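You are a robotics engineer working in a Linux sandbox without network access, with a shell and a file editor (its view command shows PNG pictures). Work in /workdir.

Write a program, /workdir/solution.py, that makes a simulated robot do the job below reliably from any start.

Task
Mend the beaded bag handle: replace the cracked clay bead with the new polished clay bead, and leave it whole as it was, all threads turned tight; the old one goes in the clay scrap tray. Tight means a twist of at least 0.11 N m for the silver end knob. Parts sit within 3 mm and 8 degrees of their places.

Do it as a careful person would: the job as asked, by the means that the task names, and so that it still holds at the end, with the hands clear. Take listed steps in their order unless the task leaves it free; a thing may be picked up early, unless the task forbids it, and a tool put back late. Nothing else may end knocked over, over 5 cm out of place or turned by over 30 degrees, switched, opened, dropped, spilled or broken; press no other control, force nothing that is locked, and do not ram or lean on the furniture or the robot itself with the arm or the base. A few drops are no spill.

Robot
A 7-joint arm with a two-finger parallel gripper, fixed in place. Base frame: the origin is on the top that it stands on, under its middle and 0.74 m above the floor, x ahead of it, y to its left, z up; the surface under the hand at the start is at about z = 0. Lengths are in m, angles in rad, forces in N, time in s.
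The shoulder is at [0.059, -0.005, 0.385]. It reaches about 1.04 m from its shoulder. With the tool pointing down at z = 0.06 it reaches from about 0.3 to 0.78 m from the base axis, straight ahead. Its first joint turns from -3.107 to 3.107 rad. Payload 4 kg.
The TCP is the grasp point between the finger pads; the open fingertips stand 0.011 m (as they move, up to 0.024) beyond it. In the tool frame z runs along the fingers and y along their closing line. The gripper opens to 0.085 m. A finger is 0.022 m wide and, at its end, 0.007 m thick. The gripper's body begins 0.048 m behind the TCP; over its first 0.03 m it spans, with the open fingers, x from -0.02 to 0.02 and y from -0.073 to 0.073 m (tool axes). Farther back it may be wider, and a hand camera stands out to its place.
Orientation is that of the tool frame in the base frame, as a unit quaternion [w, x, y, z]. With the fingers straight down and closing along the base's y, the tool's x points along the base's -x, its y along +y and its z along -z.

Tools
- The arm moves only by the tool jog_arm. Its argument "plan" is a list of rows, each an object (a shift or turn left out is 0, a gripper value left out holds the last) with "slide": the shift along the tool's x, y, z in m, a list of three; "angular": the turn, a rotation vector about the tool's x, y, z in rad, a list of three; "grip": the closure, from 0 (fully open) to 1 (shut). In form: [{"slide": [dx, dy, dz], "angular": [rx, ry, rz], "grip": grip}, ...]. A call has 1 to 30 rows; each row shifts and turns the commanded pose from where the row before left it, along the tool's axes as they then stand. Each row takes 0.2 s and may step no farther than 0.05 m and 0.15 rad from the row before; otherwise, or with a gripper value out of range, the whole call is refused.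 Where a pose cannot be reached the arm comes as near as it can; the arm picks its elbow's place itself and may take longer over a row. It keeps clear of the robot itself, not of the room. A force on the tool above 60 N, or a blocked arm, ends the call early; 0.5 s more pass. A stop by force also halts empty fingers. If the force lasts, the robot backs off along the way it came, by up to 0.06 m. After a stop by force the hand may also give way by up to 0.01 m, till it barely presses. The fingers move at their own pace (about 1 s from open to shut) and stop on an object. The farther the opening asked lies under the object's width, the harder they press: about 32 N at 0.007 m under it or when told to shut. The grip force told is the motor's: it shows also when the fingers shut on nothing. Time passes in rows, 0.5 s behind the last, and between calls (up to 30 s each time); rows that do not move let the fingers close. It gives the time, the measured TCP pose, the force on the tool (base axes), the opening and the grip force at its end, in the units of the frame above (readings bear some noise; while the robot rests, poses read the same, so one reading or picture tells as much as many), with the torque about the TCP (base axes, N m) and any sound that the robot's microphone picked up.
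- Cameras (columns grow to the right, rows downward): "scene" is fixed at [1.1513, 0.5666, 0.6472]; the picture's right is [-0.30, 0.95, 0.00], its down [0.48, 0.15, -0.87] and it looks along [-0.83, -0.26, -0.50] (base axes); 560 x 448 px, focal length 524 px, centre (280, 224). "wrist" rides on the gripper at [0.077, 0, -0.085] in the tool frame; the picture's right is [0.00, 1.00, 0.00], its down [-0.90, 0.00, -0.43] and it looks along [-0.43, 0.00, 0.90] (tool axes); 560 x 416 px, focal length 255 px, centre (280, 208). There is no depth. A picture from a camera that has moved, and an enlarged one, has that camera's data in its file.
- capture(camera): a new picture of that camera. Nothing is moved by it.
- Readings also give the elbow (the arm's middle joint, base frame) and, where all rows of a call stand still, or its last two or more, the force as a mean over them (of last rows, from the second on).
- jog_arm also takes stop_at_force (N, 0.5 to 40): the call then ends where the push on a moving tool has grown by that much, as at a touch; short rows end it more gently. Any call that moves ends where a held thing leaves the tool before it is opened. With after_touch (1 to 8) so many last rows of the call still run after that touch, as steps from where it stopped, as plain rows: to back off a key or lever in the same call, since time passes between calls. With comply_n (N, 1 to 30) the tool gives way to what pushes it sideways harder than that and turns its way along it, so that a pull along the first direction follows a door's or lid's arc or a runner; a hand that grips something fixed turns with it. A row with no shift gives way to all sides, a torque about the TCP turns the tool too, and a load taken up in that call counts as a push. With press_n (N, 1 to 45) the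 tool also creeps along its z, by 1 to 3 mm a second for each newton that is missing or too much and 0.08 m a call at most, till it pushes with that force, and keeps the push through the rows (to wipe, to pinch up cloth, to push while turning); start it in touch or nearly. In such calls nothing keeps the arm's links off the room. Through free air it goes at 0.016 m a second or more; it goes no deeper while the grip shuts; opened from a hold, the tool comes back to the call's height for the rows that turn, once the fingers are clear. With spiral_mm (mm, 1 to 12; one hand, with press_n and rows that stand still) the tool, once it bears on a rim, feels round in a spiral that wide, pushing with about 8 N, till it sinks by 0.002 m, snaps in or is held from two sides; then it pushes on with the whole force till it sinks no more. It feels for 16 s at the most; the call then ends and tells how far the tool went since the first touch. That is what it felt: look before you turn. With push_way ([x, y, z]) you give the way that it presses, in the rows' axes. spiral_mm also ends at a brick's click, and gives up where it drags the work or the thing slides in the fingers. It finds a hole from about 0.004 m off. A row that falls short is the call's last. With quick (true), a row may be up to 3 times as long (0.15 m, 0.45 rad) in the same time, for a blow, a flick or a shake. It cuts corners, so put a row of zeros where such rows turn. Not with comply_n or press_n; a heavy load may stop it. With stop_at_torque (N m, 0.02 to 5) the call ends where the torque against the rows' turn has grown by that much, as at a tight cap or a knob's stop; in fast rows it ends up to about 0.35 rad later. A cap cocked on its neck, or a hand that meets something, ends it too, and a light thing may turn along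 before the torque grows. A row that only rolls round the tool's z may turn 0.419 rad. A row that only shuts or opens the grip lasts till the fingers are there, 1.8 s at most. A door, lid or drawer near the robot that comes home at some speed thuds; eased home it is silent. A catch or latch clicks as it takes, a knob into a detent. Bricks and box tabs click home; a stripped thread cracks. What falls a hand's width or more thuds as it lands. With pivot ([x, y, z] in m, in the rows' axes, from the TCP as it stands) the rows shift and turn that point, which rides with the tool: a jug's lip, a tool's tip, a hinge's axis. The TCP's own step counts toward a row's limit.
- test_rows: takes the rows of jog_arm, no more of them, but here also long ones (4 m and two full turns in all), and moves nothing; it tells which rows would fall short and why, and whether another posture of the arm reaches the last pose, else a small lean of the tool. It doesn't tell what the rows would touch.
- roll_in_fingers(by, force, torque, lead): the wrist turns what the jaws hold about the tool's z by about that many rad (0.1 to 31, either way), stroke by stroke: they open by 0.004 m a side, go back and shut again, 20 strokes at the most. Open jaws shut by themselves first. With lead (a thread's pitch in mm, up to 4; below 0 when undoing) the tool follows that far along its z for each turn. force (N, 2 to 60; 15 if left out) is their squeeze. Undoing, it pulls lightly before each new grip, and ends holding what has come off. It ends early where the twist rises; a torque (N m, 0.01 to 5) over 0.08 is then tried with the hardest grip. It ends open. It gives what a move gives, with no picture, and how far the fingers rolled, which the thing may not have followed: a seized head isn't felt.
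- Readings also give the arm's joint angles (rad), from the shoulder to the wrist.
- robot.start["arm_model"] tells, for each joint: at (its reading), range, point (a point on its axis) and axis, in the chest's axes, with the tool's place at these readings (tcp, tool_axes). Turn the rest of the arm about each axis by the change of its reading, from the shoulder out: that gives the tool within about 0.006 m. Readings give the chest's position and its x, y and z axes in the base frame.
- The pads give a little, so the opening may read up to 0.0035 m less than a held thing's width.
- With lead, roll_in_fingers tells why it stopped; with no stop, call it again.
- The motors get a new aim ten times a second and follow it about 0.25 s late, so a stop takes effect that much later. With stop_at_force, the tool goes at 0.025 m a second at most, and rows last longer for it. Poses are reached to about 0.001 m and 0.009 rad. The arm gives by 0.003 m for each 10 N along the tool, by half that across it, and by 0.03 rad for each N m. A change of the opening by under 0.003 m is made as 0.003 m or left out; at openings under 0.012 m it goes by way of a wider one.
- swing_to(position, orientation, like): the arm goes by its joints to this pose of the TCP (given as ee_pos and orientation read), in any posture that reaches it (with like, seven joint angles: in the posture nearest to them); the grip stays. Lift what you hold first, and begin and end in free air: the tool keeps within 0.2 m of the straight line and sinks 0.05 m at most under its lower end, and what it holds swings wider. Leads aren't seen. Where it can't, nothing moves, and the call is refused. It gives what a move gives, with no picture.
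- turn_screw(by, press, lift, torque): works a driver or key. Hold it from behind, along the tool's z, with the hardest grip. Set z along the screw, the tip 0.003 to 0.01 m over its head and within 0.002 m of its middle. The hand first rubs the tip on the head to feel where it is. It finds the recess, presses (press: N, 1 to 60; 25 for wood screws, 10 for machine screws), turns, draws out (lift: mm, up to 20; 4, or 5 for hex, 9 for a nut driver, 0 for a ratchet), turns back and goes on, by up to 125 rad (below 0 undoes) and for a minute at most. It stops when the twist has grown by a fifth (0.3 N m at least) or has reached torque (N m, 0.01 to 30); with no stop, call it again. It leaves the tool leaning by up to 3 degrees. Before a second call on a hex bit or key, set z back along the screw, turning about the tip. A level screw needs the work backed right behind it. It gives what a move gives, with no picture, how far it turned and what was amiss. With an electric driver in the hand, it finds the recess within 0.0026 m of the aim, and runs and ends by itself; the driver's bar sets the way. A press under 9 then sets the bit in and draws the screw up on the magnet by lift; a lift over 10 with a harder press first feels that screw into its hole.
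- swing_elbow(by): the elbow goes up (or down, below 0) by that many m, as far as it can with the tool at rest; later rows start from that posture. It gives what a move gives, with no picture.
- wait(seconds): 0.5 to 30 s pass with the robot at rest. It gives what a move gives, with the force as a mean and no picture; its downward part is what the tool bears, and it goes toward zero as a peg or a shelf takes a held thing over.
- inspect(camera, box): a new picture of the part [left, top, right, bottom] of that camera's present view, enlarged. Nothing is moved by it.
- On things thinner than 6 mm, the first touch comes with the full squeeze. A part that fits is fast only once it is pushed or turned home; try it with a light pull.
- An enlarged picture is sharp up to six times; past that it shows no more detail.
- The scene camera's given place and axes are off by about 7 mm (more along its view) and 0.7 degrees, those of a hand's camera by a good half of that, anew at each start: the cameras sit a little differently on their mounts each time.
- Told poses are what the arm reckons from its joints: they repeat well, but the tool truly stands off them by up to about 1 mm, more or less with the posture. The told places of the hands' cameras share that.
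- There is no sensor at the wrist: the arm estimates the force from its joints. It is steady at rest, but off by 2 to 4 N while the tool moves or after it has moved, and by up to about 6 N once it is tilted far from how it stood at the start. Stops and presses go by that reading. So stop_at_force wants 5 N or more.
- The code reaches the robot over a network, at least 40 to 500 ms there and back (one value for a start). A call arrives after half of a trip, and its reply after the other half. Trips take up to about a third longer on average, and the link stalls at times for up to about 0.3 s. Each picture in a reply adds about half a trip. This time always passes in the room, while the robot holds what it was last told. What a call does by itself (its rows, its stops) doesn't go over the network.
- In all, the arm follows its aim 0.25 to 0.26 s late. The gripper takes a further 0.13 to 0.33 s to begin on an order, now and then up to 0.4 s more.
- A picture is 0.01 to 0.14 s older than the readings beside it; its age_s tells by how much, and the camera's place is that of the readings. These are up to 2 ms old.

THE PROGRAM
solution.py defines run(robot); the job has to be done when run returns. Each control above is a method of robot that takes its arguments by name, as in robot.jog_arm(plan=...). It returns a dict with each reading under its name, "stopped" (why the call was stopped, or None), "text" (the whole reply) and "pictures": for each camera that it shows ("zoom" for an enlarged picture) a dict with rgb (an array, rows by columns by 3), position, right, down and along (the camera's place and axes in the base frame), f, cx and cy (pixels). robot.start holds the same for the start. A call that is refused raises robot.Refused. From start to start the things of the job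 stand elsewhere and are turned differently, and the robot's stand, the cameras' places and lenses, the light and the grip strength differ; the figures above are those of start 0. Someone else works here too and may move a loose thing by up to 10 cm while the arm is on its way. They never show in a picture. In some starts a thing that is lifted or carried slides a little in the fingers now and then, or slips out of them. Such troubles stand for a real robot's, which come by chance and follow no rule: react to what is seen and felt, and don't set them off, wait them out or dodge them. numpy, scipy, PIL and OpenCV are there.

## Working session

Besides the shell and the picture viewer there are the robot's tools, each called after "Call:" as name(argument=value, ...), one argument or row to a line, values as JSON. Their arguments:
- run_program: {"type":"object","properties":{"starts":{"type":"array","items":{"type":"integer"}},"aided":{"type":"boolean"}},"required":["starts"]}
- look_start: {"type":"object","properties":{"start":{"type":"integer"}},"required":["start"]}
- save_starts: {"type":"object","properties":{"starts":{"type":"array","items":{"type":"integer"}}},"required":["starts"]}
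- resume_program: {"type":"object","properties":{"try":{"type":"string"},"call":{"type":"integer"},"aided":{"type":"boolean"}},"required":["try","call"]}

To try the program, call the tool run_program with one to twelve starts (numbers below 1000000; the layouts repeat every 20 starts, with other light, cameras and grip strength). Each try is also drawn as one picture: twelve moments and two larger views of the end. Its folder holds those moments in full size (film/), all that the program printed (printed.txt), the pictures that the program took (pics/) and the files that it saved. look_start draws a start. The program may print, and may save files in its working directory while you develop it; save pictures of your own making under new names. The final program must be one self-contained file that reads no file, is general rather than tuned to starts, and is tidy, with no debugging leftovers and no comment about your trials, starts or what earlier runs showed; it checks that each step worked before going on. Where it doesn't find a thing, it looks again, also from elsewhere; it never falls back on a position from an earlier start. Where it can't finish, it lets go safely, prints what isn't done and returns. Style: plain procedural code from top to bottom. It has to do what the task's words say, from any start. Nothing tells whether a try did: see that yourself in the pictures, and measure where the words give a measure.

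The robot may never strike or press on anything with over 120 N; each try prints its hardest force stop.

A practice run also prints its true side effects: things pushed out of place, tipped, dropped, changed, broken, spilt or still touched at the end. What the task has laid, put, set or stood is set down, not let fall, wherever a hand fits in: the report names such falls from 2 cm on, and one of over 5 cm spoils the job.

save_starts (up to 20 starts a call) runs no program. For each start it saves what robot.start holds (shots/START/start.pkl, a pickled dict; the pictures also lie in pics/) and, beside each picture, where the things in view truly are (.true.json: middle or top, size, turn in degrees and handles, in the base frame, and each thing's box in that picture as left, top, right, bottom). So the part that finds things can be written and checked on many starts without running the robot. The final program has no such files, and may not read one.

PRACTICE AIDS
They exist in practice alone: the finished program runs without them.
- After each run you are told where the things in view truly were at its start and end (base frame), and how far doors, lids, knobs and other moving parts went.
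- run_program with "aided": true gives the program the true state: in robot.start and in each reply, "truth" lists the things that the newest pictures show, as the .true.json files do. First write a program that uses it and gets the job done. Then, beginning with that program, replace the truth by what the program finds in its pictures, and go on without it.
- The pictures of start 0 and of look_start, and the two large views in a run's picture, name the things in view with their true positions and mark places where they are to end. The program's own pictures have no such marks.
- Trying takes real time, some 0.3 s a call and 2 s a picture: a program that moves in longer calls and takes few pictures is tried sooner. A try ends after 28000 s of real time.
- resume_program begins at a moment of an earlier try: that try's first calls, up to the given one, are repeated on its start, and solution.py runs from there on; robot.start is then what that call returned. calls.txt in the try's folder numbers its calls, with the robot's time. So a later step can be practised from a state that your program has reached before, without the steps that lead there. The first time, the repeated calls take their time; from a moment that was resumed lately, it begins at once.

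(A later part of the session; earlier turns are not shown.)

```bash
cd /workdir; cat src/a_head.py src/c_motion.py
```

```text
"""Mend the beaded bag handle: swap its cracked clay bead for the polished one.

The handle stands upright in a vice. The end knob is unscrewed, the beads above the cracked one are
stood on the table, the cracked bead is laid in the scrap tray, and the polished bead, the other
beads and the knob go back on the rod. A pose is [x, y, z, heading, pitch]: heading is the way that
the hand camera's side faces, and pitch swings the fingers from straight down toward that side.
"""
from functools import lru_cache
from itertools import product
from types import SimpleNamespace

import cv2
import numpy as np
from scipy import ndimage, optimize
from scipy.spatial.transform import Rotation

UP = np.array([0.0, 0.0, 1.0])

# Radius, length, and height of the middle when in place on the rod.
PARTS = {
    "knob": (0.0125, 0.023, 0.1875),
    "amber bead": (0.0120, 0.016, 0.168),
    "turquoise bead": (0.0133, 0.020, 0.150),
    "spacer": (0.0114, 0.011, 0.1345),
    "cracked bead": (0.0158, 0.026, 0.116),
    "polished bead": (0.0158, 0.026, 0.116),
}
UPPER_PARTS = ["knob", "amber bead", "turquoise bead", "spacer"]
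LOWER_BEADS = [("spacer", 0.0975), ("turquoise bead", 0.082), ("amber bead", 0.064)]
ROD_TOP = 0.1855
KNOB_COLLAR = [(0.0102, 0.007), (0.0105, 0.002)]  # radius and height of its two creases
THREAD_PITCH_MM = 0.8
THREAD_ANGLE = 37.5
THREAD_LENGTH = 0.0048
TIGHTENING_TORQUE = 0.2
TORQUE_WITH_WEAK_GRIP = 0.14
TRAY_FLOOR = 0.005
TALL = 0.28  # taken as the height of large things and of what has not been seen
LOW = 0.05

# Bounds of log brightness, log red/green and log blue/green, all relative to the table's wood.
COLOURS = {
    "wood": ([-1.1, -0.14, -0.16], [0.5, 0.14, 0.14]),
    "reddish": ([-9, 0.2, -9], [9, 9, 9]),
    "board": ([-9, 0.4, 0.1], [9, 9, 9]),
    "vice": ([-1.3, -0.6, 0.15], [-0.3, -0.28, 0.6]),
    "tray": ([-1.1, 0.3, -0.4], [0.3, 0.7, 0.02]),
    "knob": ([-0.7, -0.25, 0.11], [9, 0.0, 0.45]),
    "spacer": ([-0.7, -0.25, 0.11], [9, 0.0, 0.45]),
    "amber bead": ([-9, 0.15, -9], [9, 0.65, -0.4]),
    "turquoise bead": ([-9, -9, -0.1], [9, -0.6, 0.5]),
    "cracked bead": ([-9, -0.25, 0.0], [-0.6, 0.1, 0.6]),
    "polished bead": ([-9, -0.25, 0.05], [-0.7, 0.15, 0.6]),
    "chipped clay": ([-0.4, -0.2, -0.1], [9, 0.1, 0.22]),
}

SHOULDER = np.array([0.06, 0.0])
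SHOULDER_HEIGHT = 0.385
UPPER_ARM, FOREARM, HAND_LENGTH = 0.42, 0.314, 0.31
FINGERTIP = 0.0235  # how far the fingertips stand beyond the TCP
CRUISE = 0.25
SURVEY_HEIGHT = 0.42
LOWEST_OVER_ROD = 0.139  # any lower, the palm meets the rod's tip
STEEPEST_PITCH = 1.0
ROWS_ABOVE_FINGERS = 222
TOUCH = 7.0
ATTEMPTS = 6


class Setback(Exception):
    """A step did not work, but may be tried again."""


class GiveUp(Exception):
    """The job cannot be finished."""


# Geometry

def wrap(angle):
    return (angle + np.pi) % (2 * np.pi) - np.pi


def level(angle):
    return np.array([np.cos(angle), np.sin(angle), 0.0])


def level_ring(count):
    return np.array([level(2 * np.pi * index / count) for index in range(count)])


def bearing(vector):
    return np.arctan2(vector[1], vector[0])


def azimuth(point):
    return bearing(point[:2] - SHOULDER)


def gap(point, other):
    """Level distance between points."""
    return np.linalg.norm(np.asarray(point)[..., :2] - np.asarray(other)[..., :2], axis=-1)


def at_height(points, height):
    return np.asarray(points) * [1, 1, 0] + height * UP


def grid(middle, half, cell):
    """Square of points on the table."""
    steps = np.arange(-half, half + cell / 2, cell)
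    return np.dstack(np.meshgrid(middle[0] + steps, middle[1] + steps, [0.0], indexing="ij"))


def tool_axes(heading, pitch):
    return Rotation.from_euler("ZY", [heading + np.pi, pitch + np.pi]).as_matrix()


def turned(point, turn):
    """Heading at a point for a turn from straight outward, kept within the wrist's range."""
    return azimuth(point) + np.clip(wrap(turn), -2.7, 2.7)



# Moving the arm

def measured_axes(job):
    w, x, y, z = job.reading["orientation"]
    return Rotation.from_quat([x, y, z, w]).as_matrix()


def measured_pose(job):
    """The present pose, with the heading unwound as the wrist joint is."""
    axes, position = measured_axes(job), np.array(job.reading["ee_pos"])
    about = azimuth(position) + job.reading["joint angles"][6]
    heading = about + wrap(np.arctan2(axes[0, 1], -axes[1, 1]) - about)
    return np.r_[position, heading, np.arctan2(axes[2, 0], -axes[2, 2])]


def note(job, reading):
    """Keep a reading and check that what the hand held is still in it. Tells why a call stopped."""
    job.reading = reading
    stopped = reading["stopped"] or ""
    if job.held and ("left the tool" in stopped or not grips(job, job.held.width)):
        name, job.held, job.aim = job.held.name, None, None
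        job.places[name] = None
        if gap(reading["ee_pos"], job.rod) < 0.03:
            job.on_rod.add(name)
        raise Setback("it slipped out of the fingers")
    return stopped


def grips(job, width):
    return -0.0045 < job.reading["grip_width"] - width < 0.003


def set_opening(job, width):
    note(job, job.robot.jog_arm(plan=[{"grip": float(np.clip(1 - width / 0.085, 0, 1))}]))


def aimed_pose(job):
    return measured_pose(job) if job.aim is None else job.aim


def rows_through(job, poses, step, turn):
    """Rows that lead from the last commanded pose straight through the given ones."""
    last = aimed_pose(job)
    axes = measured_axes(job) if job.aim is None else tool_axes(*last[3:])
    rows = []
    for pose in poses:
        change = pose - last
        count = int(max(np.linalg.norm(change[:3]) / step, np.linalg.norm(change[3:]) / turn)) + 1
        for index in range(1, count + 1):
            ahead = tool_axes(*(last + change * index / count)[3:])
            rows.append({"slide": (axes.T @ change[:3] / count).tolist(),
                         "angular": Rotation.from_matrix(axes.T @ ahead).as_rotvec().tolist()})
            axes = ahead
        last = pose
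    return rows


def glide(job, pose, step=0.04, **options):
    """Move straight to a pose. Tells whether the hand got there without a stop."""
    rows = rows_through(job, [pose], step, 0.13)
    if len(rows) > 30:
        halfway = (aimed_pose(job) + pose) / 2
        return glide(job, halfway, step, **options) and glide(job, pose, step, **options)
    job.aim = None
    if note(job, job.robot.jog_arm(plan=rows, **options)):
        return False
    if miss(job, pose) > 0.003:
        settle(job)
    if miss(job, pose) < 0.005:
        job.aim = pose
    return job.aim is not None


def miss(job, pose):
    """How far the hand is from a pose, with 0.01 rad counted as a millimetre."""
    angle = Rotation.from_matrix(measured_axes(job).T @ tool_axes(*pose[3:])).magnitude()
    return max(np.linalg.norm(job.reading["ee_pos"] - pose[:3]), 0.1 * angle)


def settle(job):
    note(job, job.robot.jog_arm(plan=[{}]))


def line_up(job, pose):
    """Go to a pose and take out most of the error that is left there."""
    travel(job, pose)
    settle(job)
    job.aim = np.r_[pose[:3] + 0.7 * (job.reading["ee_pos"] - pose[:3]), pose[3:]]
    glide(job, pose)


def with_height(pose, height):
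    return np.r_[pose[:2], height, pose[3:]]


def feel_to(job, pose):
    """Move slowly straight up or down to a pose. Tells whether something stopped the hand."""
    touched = not glide(job, pose, step=0.003, stop_at_force=TOUCH)
    reached = measured_pose(job)
    if touched and gap(reached, pose) < 0.002:
        job.aim = with_height(pose, reached[2])
    return touched


def safe_height(job, start, end):
    """The height at which the hand clears everything on the way between two places."""
    if job.ground is None:
        return CRUISE
    track = np.linspace(start[:3], end[:3], 40)[:, None] + np.vstack([0.025 * level_ring(8), 0.05 * level_ring(16)])
    return max(CRUISE, height_under(job.ground, track).max() + 0.05)


def overhead(job, place, height):
    """The safe position nearest to a place that the hand reaches pointing down."""
    outward = np.clip(gap(place, SHOULDER), 0.32, 0.68 if height < 0.3 else 0.6)
    position = np.r_[SHOULDER, 0.0] + outward * level(azimuth(place))
    return at_height(position, max(height, safe_height(job, position, position)))


def route(job, pose):
    """Up, across above everything on the way, and down."""
    start = aimed_pose(job)
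    if gap(start, pose) < 0.003 and np.abs(pose - start)[3:].max() < 0.05:
        return [pose]
    height = safe_height(job, start, pose)
    up, over = with_height(start, max(start[2], height)), with_height(pose, max(pose[2], height))
    if max(abs(start[4]), abs(pose[4])) < 0.1 or abs(pose[3] - start[3]) < 0.3:
        return [up, over, pose]
    # The hand turns while it points down, lest the wrist pass through straight and flip.
    midway = overhead(job, (start + pose) / 2, height)
    return [up, np.r_[midway, start[3], 0.0], np.r_[midway, pose[3], 0.0], over, pose]


def travel(job, pose, exactly=True):
    """Go to a pose by a safe route."""
    for waypoint in route(job, pose):
        if np.abs(waypoint - aimed_pose(job)).max() > 0.0005 and not glide(job, waypoint):
            if exactly or job.reading["stopped"] or job.reading["ee_pos"][2] < CRUISE - 0.01:
                raise Setback("the arm did not get where it was sent")


def rise(job, height=CRUISE):
    pose = aimed_pose(job)
    if pose[2] < height - 0.005:
        glide(job, with_height(pose, height))


def straighten(job):
    """Swing the arm back to its plain posture if leaning the hand has left it twisted."""
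    joints = job.reading["joint angles"]
    if abs(joints[2]) < 1.2 and abs(joints[4]) < 1.0 and joints[5] > 0.5:
        return
    rise(job, SURVEY_HEIGHT)
    if job.reading["ee_pos"][2] > TALL + 0.09:
        heading = azimuth(job.rod)
        position = np.r_[SHOULDER, SURVEY_HEIGHT] + 0.48 * level(heading)
        orientation = np.roll(Rotation.from_matrix(tool_axes(heading, 0.0)).as_quat(), 1)
        job.aim = None
        note(job, job.robot.swing_to(position=position.tolist(), orientation=orientation.tolist(),
                                     like=[heading, 0.3, 0.0, 1.4, 0.0, 1.4, 0.0]))


def in_reach(job, pose):
    return "fall short" not in job.robot.test_rows(plan=rows_through(job, route(job, pose), 0.12, 0.5))["text"]


# Choosing how to hold the hand

def block(xs, ys, zs):
    return np.stack(np.meshgrid(xs, ys, zs), -1).reshape(-1, 3)


@lru_cache
def hand_points(width):
    """Points in the tool frame of the fingers, open round a part, and of the rest of the hand."""
    across = width / 2 + np.linspace(0.004, 0.017, 6)
    fingers = block(np.linspace(-0.012, 0.012, 9), np.r_[across, -across], [FINGERTIP, 0.005])
    knuckles = block([-0.02, 0.0, 0.02], [-0.05, -0.03, 0.03, 0.05], [-0.02])
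    palm = block([-0.02, 0.0, 0.02], np.linspace(-0.07, 0.07, 9), [-0.048, -0.078])
    camera = block([0.06, 0.08, 0.1], np.linspace(-0.03, 0.03, 5), [-0.075, -0.11])
    head = block([0.04, 0.06, 0.08], np.linspace(-0.05, 0.05, 6), [-0.14, -0.17])
    socket = block([-0.05, -0.068], np.linspace(-0.03, 0.03, 5), [-0.08, -0.11, -0.14])
    wrist = [0.047 * level_ring(16) - back * UP for back in np.arange(0.085, 0.35, 0.03)]
    return fingers, np.vstack([knuckles, palm, camera, head, socket, *wrist])


def clash(job, pose, width, nearby):
    """How deep the hand would reach into the things on the table."""
    axes = tool_axes(*pose[3:])
    fingers, body = (pose[:3] + points @ axes.T for points in hand_points(width))
    total = 0.0
    for points, ground, margin in ((fingers, nearby or job.ground, 0.0), (body, job.ground, 0.008)):
        vice = np.interp(gap(points, job.rod), [0.022, 0.032, 0.036, 0.04], [0.2, 0.038, 0.038, 0.0])
        heights = np.maximum(height_under(ground, points), vice)
        total += np.clip(heights + margin - points[:, 2], 0, 0.02).sum()
    return total


def strain(pose):
    """How far a pose takes the arm to the limits of its reach, or the wrist out of its easy bend."""
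    along = tool_axes(*pose[3:])[:, 2]
    wrist = pose[:3] - HAND_LENGTH * along - np.r_[SHOULDER, SHOULDER_HEIGHT]
    span = np.linalg.norm(wrist)
    at_wrist = np.arccos(np.clip((FOREARM ** 2 + span ** 2 - UPPER_ARM ** 2) / (2 * FOREARM * span), -1, 1))
    slope = np.arccos(wrist[2] / span) + at_wrist
    bend = np.arccos(tilted(slope, bearing(wrist)) @ along)
    backward = -tilted(slope + np.pi / 2, bearing(wrist)) @ along
    return (0.5 * max(0.6 - bend, 0) + 2 * max(bend - 1.9, 0) + 0.5 * max(backward, 0)
            + 20 * max(0.27 - span, span - 0.715, 0))


def alike(pose, other, angle):
    return gap(pose, other) < 0.02 and abs(pose[3] - other[3]) < angle and abs(pose[4] - other[4]) < 0.15


def best_option(job, options, nearby=None):
    """Of the options for holding the hand, the one in reach that is clearest of everything around.

    The choice is shunned from then on, unless the step that asked for it works.
    """
    def cost(option):
        pose = option.pose
        failures = sum(alike(pose, other, 0.5) for other in job.unproven)
        posture = strain(pose) + strain(with_height(pose, CRUISE)) + 0.002 * (pose[3] - azimuth(pose)) ** 2
        return option.drawback + clash(job, pose, option.width, nearby) + posture + 0.2 * failures

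    tried = []
    for option in sorted(options, key=cost):
        if len(tried) < 40 and not any(alike(option.pose, other, 0.1) for other in tried):
            if in_reach(job, option.pose):
                job.unproven.append(option.pose)
                return option
            tried.append(option.pose)
    raise Setback("the arm cannot reach the place")


def pose_for(place, offset, heading, pitch):
    """The pose that brings a point of the tool frame to a place."""
    return np.r_[place - tool_axes(heading, pitch) @ offset, heading, pitch]


def grip_offset(name, axis, pitch):
    """Where a part's middle lies in the tool frame, gripped as deep as its support allows."""
    room = resting_height(name, axis) - 0.002 - 0.011 * abs(np.sin(pitch))
    deepest = 0.007 if name == "polished bead" else 0.0095
    return (FINGERTIP - np.clip(room / np.cos(pitch), 0.002, deepest)) * UP


def grip_options(name, middle, axis):
    """Ways to take a part, each with the pitch of the hand at which the part is then upright, if any."""
    radius, length, _ = PARTS[name]
    tilt = np.arccos(axis[2])
    if abs(axis[2]) > 0.9:
        pitches = {0.0: 0.0, 0.25: 0.1, -0.25: 0.1, 0.5: 0.15, -0.5: 0.15}
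        grips_on_it = [(turn, 2 * radius, pitches, True, 0.0) for turn in np.linspace(-2.7, 2.7, 37)]
    else:
        righting = {-0.6: 0.0, -0.4: 0.02, -0.2: 0.08, 0.0: 0.15, 0.3: 0.3}
        shifting = {0.0: 0.4, 0.25: 0.42, -0.25: 0.42, 0.45: 0.44, -0.45: 0.44}
        grips_on_it = []
        for quarter, skew in product(range(4), (0.0, 0.2, -0.2)):
            rights = quarter == 0 or (quarter == 2 and name != "knob")
            turn = wrap(bearing(axis) + quarter * np.pi / 2 + skew - azimuth(middle))
            width = length if quarter % 2 else 2 * radius
            grips_on_it.append((turn, width, righting if rights else shifting, rights, 0.5 * abs(skew)))
    return [SimpleNamespace(pose=pose_for(middle, grip_offset(name, axis, pitch) + [shift, 0, 0],
                                          azimuth(middle) + turn, pitch),
                            width=width, upright=round(pitch + tilt, 2) if rights else None,
                            drawback=drawback + pitches[pitch] + 5 * abs(shift))
            for turn, width, pitches, rights, drawback in grips_on_it
            for pitch, shift in product(pitches, (0.0, 0.004, -0.004))]


def free_spots(job):
    """Places on bare wood near the vice with room for the hand, each with its drawback."""
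    table, heights, cell = job.ground.table, job.ground.heights, job.ground.cell
    room = np.minimum(ndimage.distance_transform_edt(heights == 0) * cell,
                      ndimage.distance_transform_edt(heights < LOW) * cell - 0.05)
    for place in job.places.values():
        if place is not None:
            room = np.minimum(room, gap(table, place) - 0.016)
    outward = gap(table, SHOULDER)
    drawback = (4 * np.maximum(0.055 - room, 0) + 0.6 * np.abs(gap(table, job.rod) - 0.12)
                + 2 * np.abs(outward - np.clip(outward, 0.39, 0.63)))
    spots = []
    for _ in range(8):
        spots.append((table.reshape(-1, 3)[drawback.argmin()], drawback.min()))
        drawback[gap(table, spots[-1][0]) < 0.04] = np.inf
    return spots
```

```bash
cd /workdir; cat src/e_task.py
```

```text
# Taking and setting down

def diameter(name):
    return 2 * PARTS[name][0]


def open_for(job, width):
    set_opening(job, width + 0.016)


def close_on(job, pose, width):
    """Come down over a part and close the fingers. Tells whether they hold it."""
    rise(job)
    open_for(job, width)
    line_up(job, with_height(pose, max(pose[2] + 0.035, 0.225 if gap(pose, job.rod) < 0.06 else 0)))
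    if feel_to(job, pose):
        if job.reading["ee_pos"][2] > pose[2] + 0.005:
            raise Setback("the hand met something on its way down")
        glide(job, aimed_pose(job) + [0, 0, 0.0015, 0, 0])
    set_opening(job, width - 0.009)
    if not grips(job, width):
        open_for(job, width)
        return False
    return True


def take_hold(job, name, middle, width, upright):
    """Remember where a part sits in the fingers, and at what pitch of the hand it is upright."""
    offset = (middle - job.reading["ee_pos"]) @ measured_axes(job) * [1, 0, 1]
    job.held = SimpleNamespace(name=name, offset=offset, width=width, upright=upright)
    job.places[name] = None
    job.on_rod.discard(name)
    job.unproven.clear()


def let_go(job):
    width, job.held = job.held.width, None
    set_opening(job, width + 0.01)


def pose_on_rod(job, name, pitch=0.0, turn=0.0):
    middle = at_height(job.rod, PARTS[name][2])
    pose = pose_for(middle, grip_offset(name, UP, pitch), azimuth(job.rod) + turn, pitch)
    return pose if pitch else with_height(pose, max(pose[2], LOWEST_OVER_ROD))


def grip_on_rod(job, name):
    """Close the fingers on a part's place on the rod. Tells whether it is there."""
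    poses = [pose_on_rod(job, name)]
    if name == "cracked bead":
        # Leaning, the hand passes the rod's tip and gets a deeper grip on this low bead.
        poses = [pose_on_rod(job, name, 0.4, turn) for turn in (0.0, 1.0, -1.0)] + poses
    if close_on(job, next((pose for pose in poses if in_reach(job, pose)), poses[-1]), diameter(name)):
        return True
    job.on_rod.discard(name)
    return False


def pick_up(job, name):
    """Take a part off the rod or from the table."""
    if job.held:
        park(job)
    if name in job.on_rod and grip_on_rod(job, name):
        middle = at_height(job.rod, PARTS[name][2])
        if name == "knob":
            unscrew(job)
            middle = job.reading["ee_pos"] - grip_offset(name, UP, 0.0)
        take_hold(job, name, middle, diameter(name), round(measured_pose(job)[4], 1))
        glide(job, with_height(aimed_pose(job), 0.225), step=0.01, stop_at_force=25)
        if job.reading["stopped"]:
            glide(job, aimed_pose(job) - [0, 0, 0.004, 0, 0])
            let_go(job)
            job.on_rod.add(name)
            raise Setback("it sticks on the rod")
    else:
        part = find_part(job, name)
        grip = best_option(job, grip_options(name, part.middle, part.axis), part.nearby)
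        if not close_on(job, grip.pose, grip.width):
            raise Setback("the fingers did not close on it")
        take_hold(job, name, part.middle, grip.width, grip.upright)
    rise(job)


def set_down(job, spots, pitches):
    """Lower the held part onto the best of some spots until it bears, and let go of it."""
    held = job.held
    height = resting_height(held.name, level(0) if held.upright is None else UP)
    options = [SimpleNamespace(pose=pose_for(spot + height * UP, held.offset, azimuth(spot) + turn, pitch),
                               width=held.width, drawback=drawback + abs(pitch - (held.upright or 0.0)))
               for (spot, drawback), turn, pitch in product(spots, np.linspace(-2.4, 2.4, 17), pitches)]
    pose = best_option(job, options).pose
    travel(job, pose + [0, 0, 0.035, 0, 0])
    if not feel_to(job, pose - [0, 0, 0.008, 0, 0]):
        raise Setback("it found nothing to stand on")
    if job.reading["ee_pos"][2] > pose[2] + 0.017:
        raise Setback("something is in the way where it should stand")
    middle = at_height(job.reading["ee_pos"], pose[2]) + measured_axes(job) @ held.offset
    let_go(job)
    job.places[held.name] = middle
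    job.unproven.clear()
    rise(job)
    straighten(job)


def standing_pitch(job):
    return min(job.held.upright or 0.0, STEEPEST_PITCH)


def park(job):
    """Stand the held part on a free spot of the table."""
    set_down(job, free_spots(job), standing_pitch(job) + np.array([0.0, -0.2, 0.2]))


# The rod and its thread

def foot_height(job):
    """Height of the held part's lower end."""
    return job.reading["ee_pos"][2] - job.held.offset[2] - PARTS[job.held.name][1] / 2


def over_rod(job, foot):
    """The pose that holds the part in line with the rod, with its lower end at a height."""
    middle = at_height(job.rod, foot + PARTS[job.held.name][1] / 2)
    pose = pose_for(middle, job.held.offset, azimuth(job.rod), 0.0)
    return with_height(pose, max(pose[2], LOWEST_OVER_ROD))


def feel_for_bore(job):
    """Press the held part on the rod's tip and circle until it slips over."""
    job.aim = None
    note(job, job.robot.jog_arm(plan=[{}] * 3, press_n=8, spiral_mm=5))


def thread_bead(job):
    name = job.held.name
    seat = PARTS[name][2] - PARTS[name][1] / 2
    line_up(job, over_rod(job, ROD_TOP + 0.015))
    if feel_to(job, over_rod(job, ROD_TOP - 0.012)):
        feel_for_bore(job)
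        if foot_height(job) > ROD_TOP - 0.004:
            raise Setback("its bore did not find the rod")
    if foot_height(job) > seat + 0.003:
        feel_to(job, with_height(aimed_pose(job), over_rod(job, seat - 0.003)[2]))
    if foot_height(job) > seat + 0.012:
        raise Setback("it jams on the rod")
    let_go(job)
    job.on_rod.add(name)
    rise(job)


def roll_knob(job, lift, **arguments):
    """Centre the fingers on the knob, which stands `lift` over its seat, and turn it stroke by stroke."""
    glide(job, pose_on_rod(job, "knob") + [0, 0, lift + 0.001, 0, 0], step=0.005)
    job.aim = None
    stopped = note(job, job.robot.roll_in_fingers(force=25, **arguments))
    if "nothing" in stopped:
        raise Setback("it is no longer between the fingers")
    return stopped, abs(job.reading["fingers rolled"])


def unscrew(job):
    turned_out = 0.0
    while turned_out < 2.5 * THREAD_ANGLE:
        open_for(job, diameter("knob"))
        lift = THREAD_LENGTH * min(turned_out / THREAD_ANGLE, 1)
        stopped, angle = roll_knob(job, lift, by=-4 * np.pi, lead=-THREAD_PITCH_MM)
        turned_out += max(angle, 3.0)
        if "come off" in stopped:
            return
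    raise Setback("it does not come off its thread")


def start_thread(job):
    """Set the held knob on the rod and turn it until a light pull shows that the thread has caught."""
    line_up(job, over_rod(job, ROD_TOP + 0.015))
    for attempt in range(3):
        if not feel_to(job, over_rod(job, ROD_TOP - 0.015)):
            raise Setback("it missed the rod")
        if attempt or foot_height(job) > ROD_TOP - 0.0025:
            feel_for_bore(job)
            glide(job, over_rod(job, foot_height(job) + 0.001))
        job.aim = None
        note(job, job.robot.jog_arm(plan=[{"angular": [0, 0, 0.35]}] * 7, press_n=4))
        if feel_to(job, aimed_pose(job) + [0, 0, 0.008, 0, 0]):
            let_go(job)
            job.on_rod.add("knob")
            return
        glide(job, over_rod(job, ROD_TOP + 0.008))
    raise Setback("its thread did not catch")


def tighten(job):
    """Run the knob down its thread, and go on until it stands still under the full twist."""
    turned_in, firm = 2.0, 0
    for _ in range(12):
        lift = 0.0 if firm else THREAD_LENGTH * max(1 - turned_in / THREAD_ANGLE, 0)
        torque = TIGHTENING_TORQUE if turned_in < THREAD_ANGLE + 20 else TORQUE_WITH_WEAK_GRIP
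        stopped, angle = roll_knob(job, lift, by=4 * np.pi, lead=THREAD_PITCH_MM, torque=torque)
        turned_in += angle
        firm = firm + 1 if "twist" in stopped and (firm == 0 or angle < 2.0) else 0
        if firm == 3:
            open_for(job, diameter("knob"))
            return rise(job)
    raise Setback("it does not come tight")


# The steps of the job

def take_off(job, name):
    if not job.held:
        pick_up(job, name)
    park(job)


def lies_in_tray(job, name):
    part = job.places.get(name) is not None and examine(job, name, job.places[name])
    return bool(part) and gap(part.middle, find_tray(job)) < 0.042


def scrap(job, name):
    if not job.held:
        pick_up(job, name)
    middle = find_tray(job)
    set_down(job, [(middle, 0.0), (middle - 0.015 * level(azimuth(middle)), 0.05)], [standing_pitch(job), 0.4, 0.0])
    if not lies_in_tray(job, name):
        raise Setback("it does not lie in the tray")


def put_on(job, name):
    if name in job.on_rod and name != "knob" and grip_on_rod(job, name):
        open_for(job, diameter(name))
        return rise(job)
    for _ in range(4):
        pick_up(job, name)
        if job.held.upright == 0:
            break
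    else:
        raise Setback("it cannot be gripped from straight above")
    if name == "knob":
        start_thread(job)
        tighten(job)
    else:
        thread_bead(job)


def check_handle(job):
    """Look at the handle from all round to see that every part is in its place."""
    views = handle_views(job, job.rod)
    outlines = [stack_outlines(view, job.rod) for view in views]
    for index, name in enumerate(UPPER_PARTS[:3]):
        fits = [best_shift(view, lines[index][1], 10) for view, lines in zip(views, outlines)]
        if np.mean([match for match, _ in fits]) < 0.25:
            raise GiveUp(f"the {name} does not look seated")


def persist(job, step, name):
    """Do a step, trying again after setbacks."""
    for _ in range(ATTEMPTS):
        try:
            straighten(job)
            return step(job, name)
        except Setback as setback:
            print(f"The {name}: {setback}.")
    raise GiveUp(f"the {name} gave trouble {ATTEMPTS} times over")


def withdraw(job):
    """Set down whatever is still held and bring the hand clear."""
    for _ in range(ATTEMPTS):
        try:
            if job.held:
                park(job)
            set_opening(job, 0.05)
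            glide(job, with_height(aimed_pose(job), max(0.32, job.reading["ee_pos"][2])))
            return
        except (Setback, job.robot.Refused) as trouble:
            print(f"While withdrawing: {trouble}.")
            if job.held:
                job.held.upright = None


def run(robot):
    job = SimpleNamespace(robot=robot, reading=robot.start, aim=None, held=None, ground=None, tray=None,
                          places={}, unproven=[], on_rod=set(UPPER_PARTS + ["cracked bead"]))
    job.camera = camera_on_hand(job)
    steps = [("find", find_part, "polished bead")]
    steps += [("take off", take_off, name) for name in UPPER_PARTS]
    steps += [("scrap", scrap, "cracked bead")]
    steps += [("put on", put_on, name) for name in ["polished bead"] + UPPER_PARTS[:0:-1]]
    steps += [("put on and tighten", put_on, "knob")]
    try:
        find_handle(job)
        job.tray = tray_in(job, job.views)
        job.places["polished bead"] = next(iter(candidates(job, "polished bead", job.views, [])), None)
        while steps:
            persist(job, *steps[0][1:])
            steps.pop(0)
        check_handle(job)
        print("The handle is mended and tight, and the cracked bead lies in the scrap tray.")
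    except (GiveUp, Setback, robot.Refused) as trouble:
        print(f"Stopped: {trouble}.")
        print("Not done:", ", ".join(f"{verb} the {name}" for verb, _, name in steps) or "the last check")
    withdraw(job)
```

```bash
cd /workdir; cat src/b_vision.py
```

```text
# Pictures

def make_view(picture, wood=0.0, mounting=np.zeros(6)):
    """A picture with its camera, its colours relative to the wood, and its edges."""
    rgb = picture["rgb"].astype(np.float32)
    logs = np.log(cv2.GaussianBlur(rgb, (0, 0), 0.8) + 6)
    tint = np.dstack([logs.mean(2), logs[..., 0] - logs[..., 1], logs[..., 2] - logs[..., 1]])
    view = {
        "tint": tint - np.float32(wood),
        "edges": edge_field(rgb),
        "f": picture["f"],
        "centre": np.array([picture["cx"], picture["cy"]]) - 0.5,
        "told": np.array([picture[key] for key in ("position", "right", "down", "along")], float),
    }
    return remounted(view, mounting)


def remounted(view, mounting):
    """The view with its camera shifted and turned on its mount."""
    position, axes = view["told"][0], view["told"][1:]
    return dict(view, position=position + mounting[:3] @ axes,
                axes=Rotation.from_rotvec(mounting[3:]).as_matrix() @ axes)


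def project(view, points):
    local = (points - view["position"]) @ view["axes"].T
    return view["centre"] + view["f"] * local[..., :2] / np.maximum(local[..., 2:], 1e-3)


def sample(image, pixels, outside=0.0):
    pixels = np.float32(pixels).clip(-9, 9999)
    return cv2.remap(np.float32(image), pixels[..., 0], pixels[..., 1], cv2.INTER_LINEAR,
                     borderValue=(outside,) * 4)


def coloured(view, name):
    low, high = COLOURS[name]
    return ((view["tint"] > low) & (view["tint"] < high)).all(2)


def disc(radius):
    size = 2 * int(round(radius)) + 1
    return cv2.getStructuringElement(cv2.MORPH_ELLIPSE, (size, size))


def edge_field(rgb):
    """Thin edges of even weight, with their direction coded as a doubled angle."""
    smooth = cv2.GaussianBlur(np.sqrt(rgb + 8), (0, 0), 1.2)
    across, down = cv2.Sobel(smooth, cv2.CV_32F, 1, 0), cv2.Sobel(smooth, cv2.CV_32F, 0, 1)
    xx, yy, xy = (across ** 2).sum(2), (down ** 2).sum(2), (across * down).sum(2)
    strength = np.sqrt(xx + yy)
    ridge = np.maximum(strength - cv2.GaussianBlur(strength, (0, 0), 2.0), 0)
    weight = ridge / (ridge + 0.08 + 0.6 * np.median(strength)) / (xx + yy + 1e-9)
    return cv2.GaussianBlur(np.dstack([(xx - yy) * weight, 2 * xy * weight]), (0, 0), 0.9)


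# Outlines of the parts

def profile(name):
    """Radius and height pairs of a part's surface, and of the rings that show on its ends."""
    radius, length, _ = PARTS[name]
    angles = np.linspace(-np.pi / 2, np.pi / 2, 21)
    barrel = np.c_[np.cbrt(np.cos(angles)), np.sign(angles) * np.cbrt(np.sin(angles) ** 2)]
    if name == "knob":
        rings = [(0.0102, 0.0062), (0.005, length / 2), (0.004, -length / 2)]
        return np.vstack([barrel * [radius, 0.0062] - [0, 0.0053], rings]), rings
    return barrel * [radius, length / 2], [(0.004, length / 2), (0.004, -length / 2)]


def with_normals(points):
    """The points of a closed line, each with the doubled angle of the line's normal."""
    tangent = np.roll(points, -1, 0) - np.roll(points, 1, 0)
    doubled = 2 * np.arctan2(tangent[:, 0], -tangent[:, 1])
    return np.c_[points, np.cos(doubled), np.sin(doubled)]


def even_points(polygon, count):
    closed = np.vstack([polygon, polygon[:1]])
    run_length = np.r_[0, np.cumsum(np.linalg.norm(np.diff(closed, axis=0), axis=1))]
    stops = np.linspace(0, run_length[-1], count, endpoint=False)
    return with_normals(np.column_stack([np.interp(stops, run_length, column) for column in closed.T]))


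def silhouette(view, name, middle, axis=UP):
    surface, _ = profile(name)
    points = np.vstack([circle(middle, axis, radius, height) for radius, height in surface])
    return cv2.convexHull(np.float32(project(view, points)))[:, 0]


def circle(middle, axis, radius, height):
    first = np.cross(axis, UP if abs(axis[2]) < 0.9 else level(0))
    first /= np.linalg.norm(first)
    angles = np.linspace(0, 2 * np.pi, 48, endpoint=False)[:, None]
    return middle + height * axis + radius * (np.cos(angles) * first + np.sin(angles) * np.cross(axis, first))


def outline(view, name, middle, axis=UP):
    """The lines that a part shows in a view."""
    lines = [even_points(silhouette(view, name, middle, axis), 90)]
    sight = (view["position"] - middle) / np.linalg.norm(view["position"] - middle)
    for radius, height in profile(name)[1]:
        if np.sign(height) * (sight @ axis) > 0.35:
            lines.append(even_points(project(view, circle(middle, axis, radius, height)), 30))
    for radius, height in KNOB_COLLAR if name == "knob" else []:
        facing = circle(0.0, axis, 1.0, 0.0) @ sight > 0.55
        lines.append(with_normals(project(view, circle(middle, axis, radius, height)))[facing].repeat(2, 0))
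    return np.vstack(lines)


def edge_match(view, lines):
    return (sample(view["edges"], lines[None, :, :2])[0] * lines[:, 2:]).sum(1).mean()


def shift_scores(view, lines, reach):
    """How well the lines match the view's edges for each shift of up to `reach` pixels."""
    rows, columns = view["edges"].shape[:2]
    size = 2 * reach + 1
    padded = np.pad(view["edges"], ((size, size), (size, size), (0, 0)))
    total = np.zeros((size, size), np.float32)
    for (column, row), normal in zip(np.rint(lines[:, :2]).astype(int), np.float32(lines[:, 2:])):
        if -reach <= row < rows + reach and -reach <= column < columns + reach:
            total += padded[row + reach + 1:, column + reach + 1:][:size, :size] @ normal
    return total / max(len(lines), 1)


def best_shift(view, lines, reach):
    scores = shift_scores(view, lines, reach)
    row, column = np.unravel_index(scores.argmax(), scores.shape)
    return scores.max(), np.array([column, row]) - reach


def stack_outlines(view, rod):
    """Middle and unhidden lines of each part of the whole handle, from the knob downward."""
    hidden = np.zeros(view["edges"].shape[:2], np.uint8)
    stack = [(name, PARTS[name][2]) for name in UPPER_PARTS + ["cracked bead"]] + LOWER_BEADS
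    outlines = []
    for name, height in stack:
        middle = at_height(rod, height)
        lines = outline(view, name, middle)
        outlines.append((middle, lines[sample(hidden, lines[None, :, :2])[0] == 0]))
        cv2.fillConvexPoly(hidden, np.int32(np.rint(silhouette(view, name, middle))), 1)
    return outlines


def fit_rod_and_camera(views, guess):
    """The rod's place, the hand camera's true mounting, and the misfit in pixels."""
    def residuals(state):
        cameras = [remounted(view, state[2:]) for view in views]
        misses = [project(cameras[index], np.r_[state[:2], height]) - pixel for index, height, pixel in marks]
        return np.r_[np.concatenate(misses), state[2:5] / 0.006, state[5:] / 0.008]

    marks = []
    for index, view in enumerate(views):
        middles = [at_height(guess, PARTS["knob"][2] + rise) for rise in (-0.006, 0.0, 0.006)]
        fits = [best_shift(view, outline(view, "knob", middle), 130) for middle in middles]
        best = np.argmax([score for score, _ in fits])
        marks.append((index, PARTS["knob"][2], project(view, middles[best]) + fits[best][1]))
    state = np.r_[guess[:2], np.zeros(6)]
    for reach in (14, 5, 3):
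        state = optimize.least_squares(residuals, state, loss="soft_l1", x_scale=0.001).x
        marks = []
        for index, view in enumerate(remounted(view, state[2:]) for view in views):
            outlines = stack_outlines(view, np.r_[state[:2], 0])
            for middle, lines in (outlines[part] for part in (0, 1, 2, 4, 6)):
                marks.append((index, middle[2], project(view, middle) + best_shift(view, lines, reach)[1]))
    state = optimize.least_squares(residuals, state, loss="soft_l1", x_scale=0.001).x
    return np.r_[state[:2], 0], state[2:], np.abs(residuals(state)[:-6]).mean()


def tilted(tilt, direction):
    return np.cos(tilt) * UP + np.sin(tilt) * level(direction)


def resting_height(name, axis):
    """Height of a part's middle over what it rests on."""
    surface, _ = profile(name)
    return (surface @ [np.linalg.norm(axis[:2]), -axis[2]]).max()


def fit_place(views, name, guess, tilt, direction):
    """Best match of a part of a given attitude around a guess, and where it is."""
    axis = tilted(tilt, direction)
    start = at_height(guess, resting_height(name, axis) + 0.006)
    steps = np.arange(-0.012, 0.0121, 0.0004)
    places = start + np.stack(np.meshgrid(steps, steps, np.arange(-0.007, 0.0081, 0.001)), -1).reshape(-1, 3)
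    total = 0
    for view in views:
        shifts = np.rint(project(view, places) - project(view, start)).astype(int)
        reach = np.abs(shifts).max()
        scores = shift_scores(view, outline(view, name, start, axis), reach)
        total = total + scores[shifts[:, 1] + reach, shifts[:, 0] + reach]
    return total.max() / len(views), places[total.argmax()], tilt, direction


def refine_fit(views, name, fit):
    _, middle, tilt, direction = fit

    def attitude(change):
        return middle + change[:3] * 0.001, tilted(tilt, direction + change[3] * 0.1)

    def mismatch(change):
        return -np.mean([edge_match(view, outline(view, name, *attitude(change))) for view in views])

    simplex = np.vstack([np.zeros(4), np.diag([0.3, 0.3, 1.0, 0.7])])
    result = optimize.minimize(mismatch, np.zeros(4), method="Nelder-Mead",
                               options={"initial_simplex": simplex, "xatol": 0.05, "fatol": 0.001})
    return (-result.fun, *attitude(result.x))


def fit_part(views, name, guess):
    """Match, middle and axis of a part that stands or lies near the guess."""
    standing = refine_fit(views, name, fit_place(views, name, guess, 0.0, 0.0))
    if standing[0] > 0.45:
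        return standing
    attitudes = [(np.pi / 2, direction) for direction in np.arange(12) * np.pi / 12]
    if name == "knob":
        attitudes = [(tilt, direction) for tilt in (1.82, 2.4) for direction in np.arange(24) * np.pi / 12]
        attitudes.append((np.pi, 0.0))
    fits = sorted((fit_place(views, name, guess, *attitude) for attitude in attitudes), key=lambda fit: -fit[0])
    return max([standing] + [refine_fit(views, name, fit) for fit in fits[:3]], key=lambda fit: fit[0])


def colour_inside(views, colour, name, middle, axis):
    """Share of a part's silhouettes that shows a colour."""
    shares = []
    for view in views:
        inside = np.zeros(view["tint"].shape[:2], np.uint8)
        cv2.fillConvexPoly(inside, np.int32(silhouette(view, name, middle, axis)), 1)
        shares.append((coloured(view, colour) & (inside > 0)).sum() / max(inside.sum(), 1))
    return np.mean(shares)


def recognised(views, name, match, middle, axis):
    """Whether a fit has the outline and the colours of the part."""
    own, chipped = (colour_inside(views, colour, name, middle, axis) for colour in (name, "chipped clay"))
    if name == "cracked bead":
        return match > 0.28 and own > 0.15 and chipped > 0.1
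    if name == "polished bead" and chipped > 0.1:
        return False
    return own > 0.38 and match > (0.21 if name == "knob" else 0.26)


# The table as a whole

def spot_handle(view):
    """Where an upright row of amber and turquoise beads stands, or None."""
    table = grid([0.4, 0.0], 0.7, 0.003)

    def tint_at(height):
        return sample(view["tint"], project(view, at_height(table, height)))

    turquoise = np.minimum(*(-tint_at(height)[..., 1] for height in (0.150, 0.082)))
    amber = np.minimum(*(tint_at(height) @ [0, 0.5, -0.5] for height in (0.168, 0.064)))
    score = ndimage.gaussian_filter(np.minimum(turquoise, 0.9) + np.minimum(amber, 0.9), 1.0)
    return table.reshape(-1, 3)[score.argmax()] if score.max() > 0.95 else None


def colour_share(views, name, points):
    """Of the views that see each point, the share that shows the colour there."""
    shown = np.array([sample(coloured(view, name), project(view, points), np.nan) for view in views])
    return np.nansum(shown, 0) / np.maximum(np.isfinite(shown).sum(0), 1)


def patches(views, name, middle, radius, height):
    """Round patches of a colour and a size on the table, as (clearness, place), clearest first."""
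    cell = radius / 6
    table = at_height(grid(middle, 0.45, cell), height)
    share = np.float32(colour_share(views, name, table))
    inner = disc(5) / disc(5).sum()
    ring = disc(12) - np.pad(disc(9), 3)
    score = cv2.filter2D(share, -1, inner) - cv2.filter2D(share, -1, ring / ring.sum())
    score = ndimage.gaussian_filter(score, 1.0)
    peaks = (score == ndimage.maximum_filter(score, 13)) & (score > 0.12)
    return sorted(zip(score[peaks], table[peaks]), key=lambda patch: -patch[0])


def height_bounds(view, with_tall_things):
    """For each pixel, the greatest height at which the surface seen there can lie."""
    wood, reddish = coloured(view, "wood"), coloured(view, "reddish")
    pixels_per_metre = view["f"] / view["position"][2]
    board = cv2.morphologyEx(np.uint8(coloured(view, "board")), cv2.MORPH_OPEN, disc(0.004 * pixels_per_metre))
    board = (cv2.dilate(board, disc(0.008 * pixels_per_metre)) > 0) & reddish
    bounds = np.where(wood, 0.0, np.where(board | coloured(view, "vice"), 0.012, 0.03))
    if with_tall_things:
        other = cv2.morphologyEx(np.uint8(~wood & ~reddish), cv2.MORPH_OPEN, disc(2))
        other = cv2.morphologyEx(other, cv2.MORPH_CLOSE, disc(0.016 * pixels_per_metre))
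        tall = cv2.morphologyEx(np.pad(other, 60, "edge"), cv2.MORPH_OPEN, disc(0.045 * pixels_per_metre))
        bounds[cv2.dilate(tall, disc(0.008 * pixels_per_metre))[60:-60, 60:-60] > 0] = TALL
    return bounds


def relief(views, middle, half, cell, with_tall_things):
    """Map of how high things may stand: a point is free if a view sees something lower behind it."""
    table = grid(middle, half, cell)
    bounds = [height_bounds(view, with_tall_things) for view in views]
    heights = np.full(table.shape[:2], TALL if with_tall_things else 0.0)
    for height in ([0.24, 0.2, 0.16, 0.12, 0.08, 0.05] if with_tall_things else []) + [0.03, 0.012, 0.0]:
        for view, bound in zip(views, bounds):
            heights[sample(bound, project(view, at_height(table, height)), 9.0) <= height + 0.001] = height
    seen = np.any([sample(bound, project(view, table), -1.0) >= 0 for view, bound in zip(views, bounds)], 0)
    return SimpleNamespace(table=table, cell=cell, heights=heights, seen=seen)


def height_under(ground, points):
    cells = (points[..., :2] - ground.table[0, 0, :2]) / ground.cell
    return ndimage.map_coordinates(ground.heights, np.moveaxis(cells, -1, 0), order=1, mode="nearest")
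```

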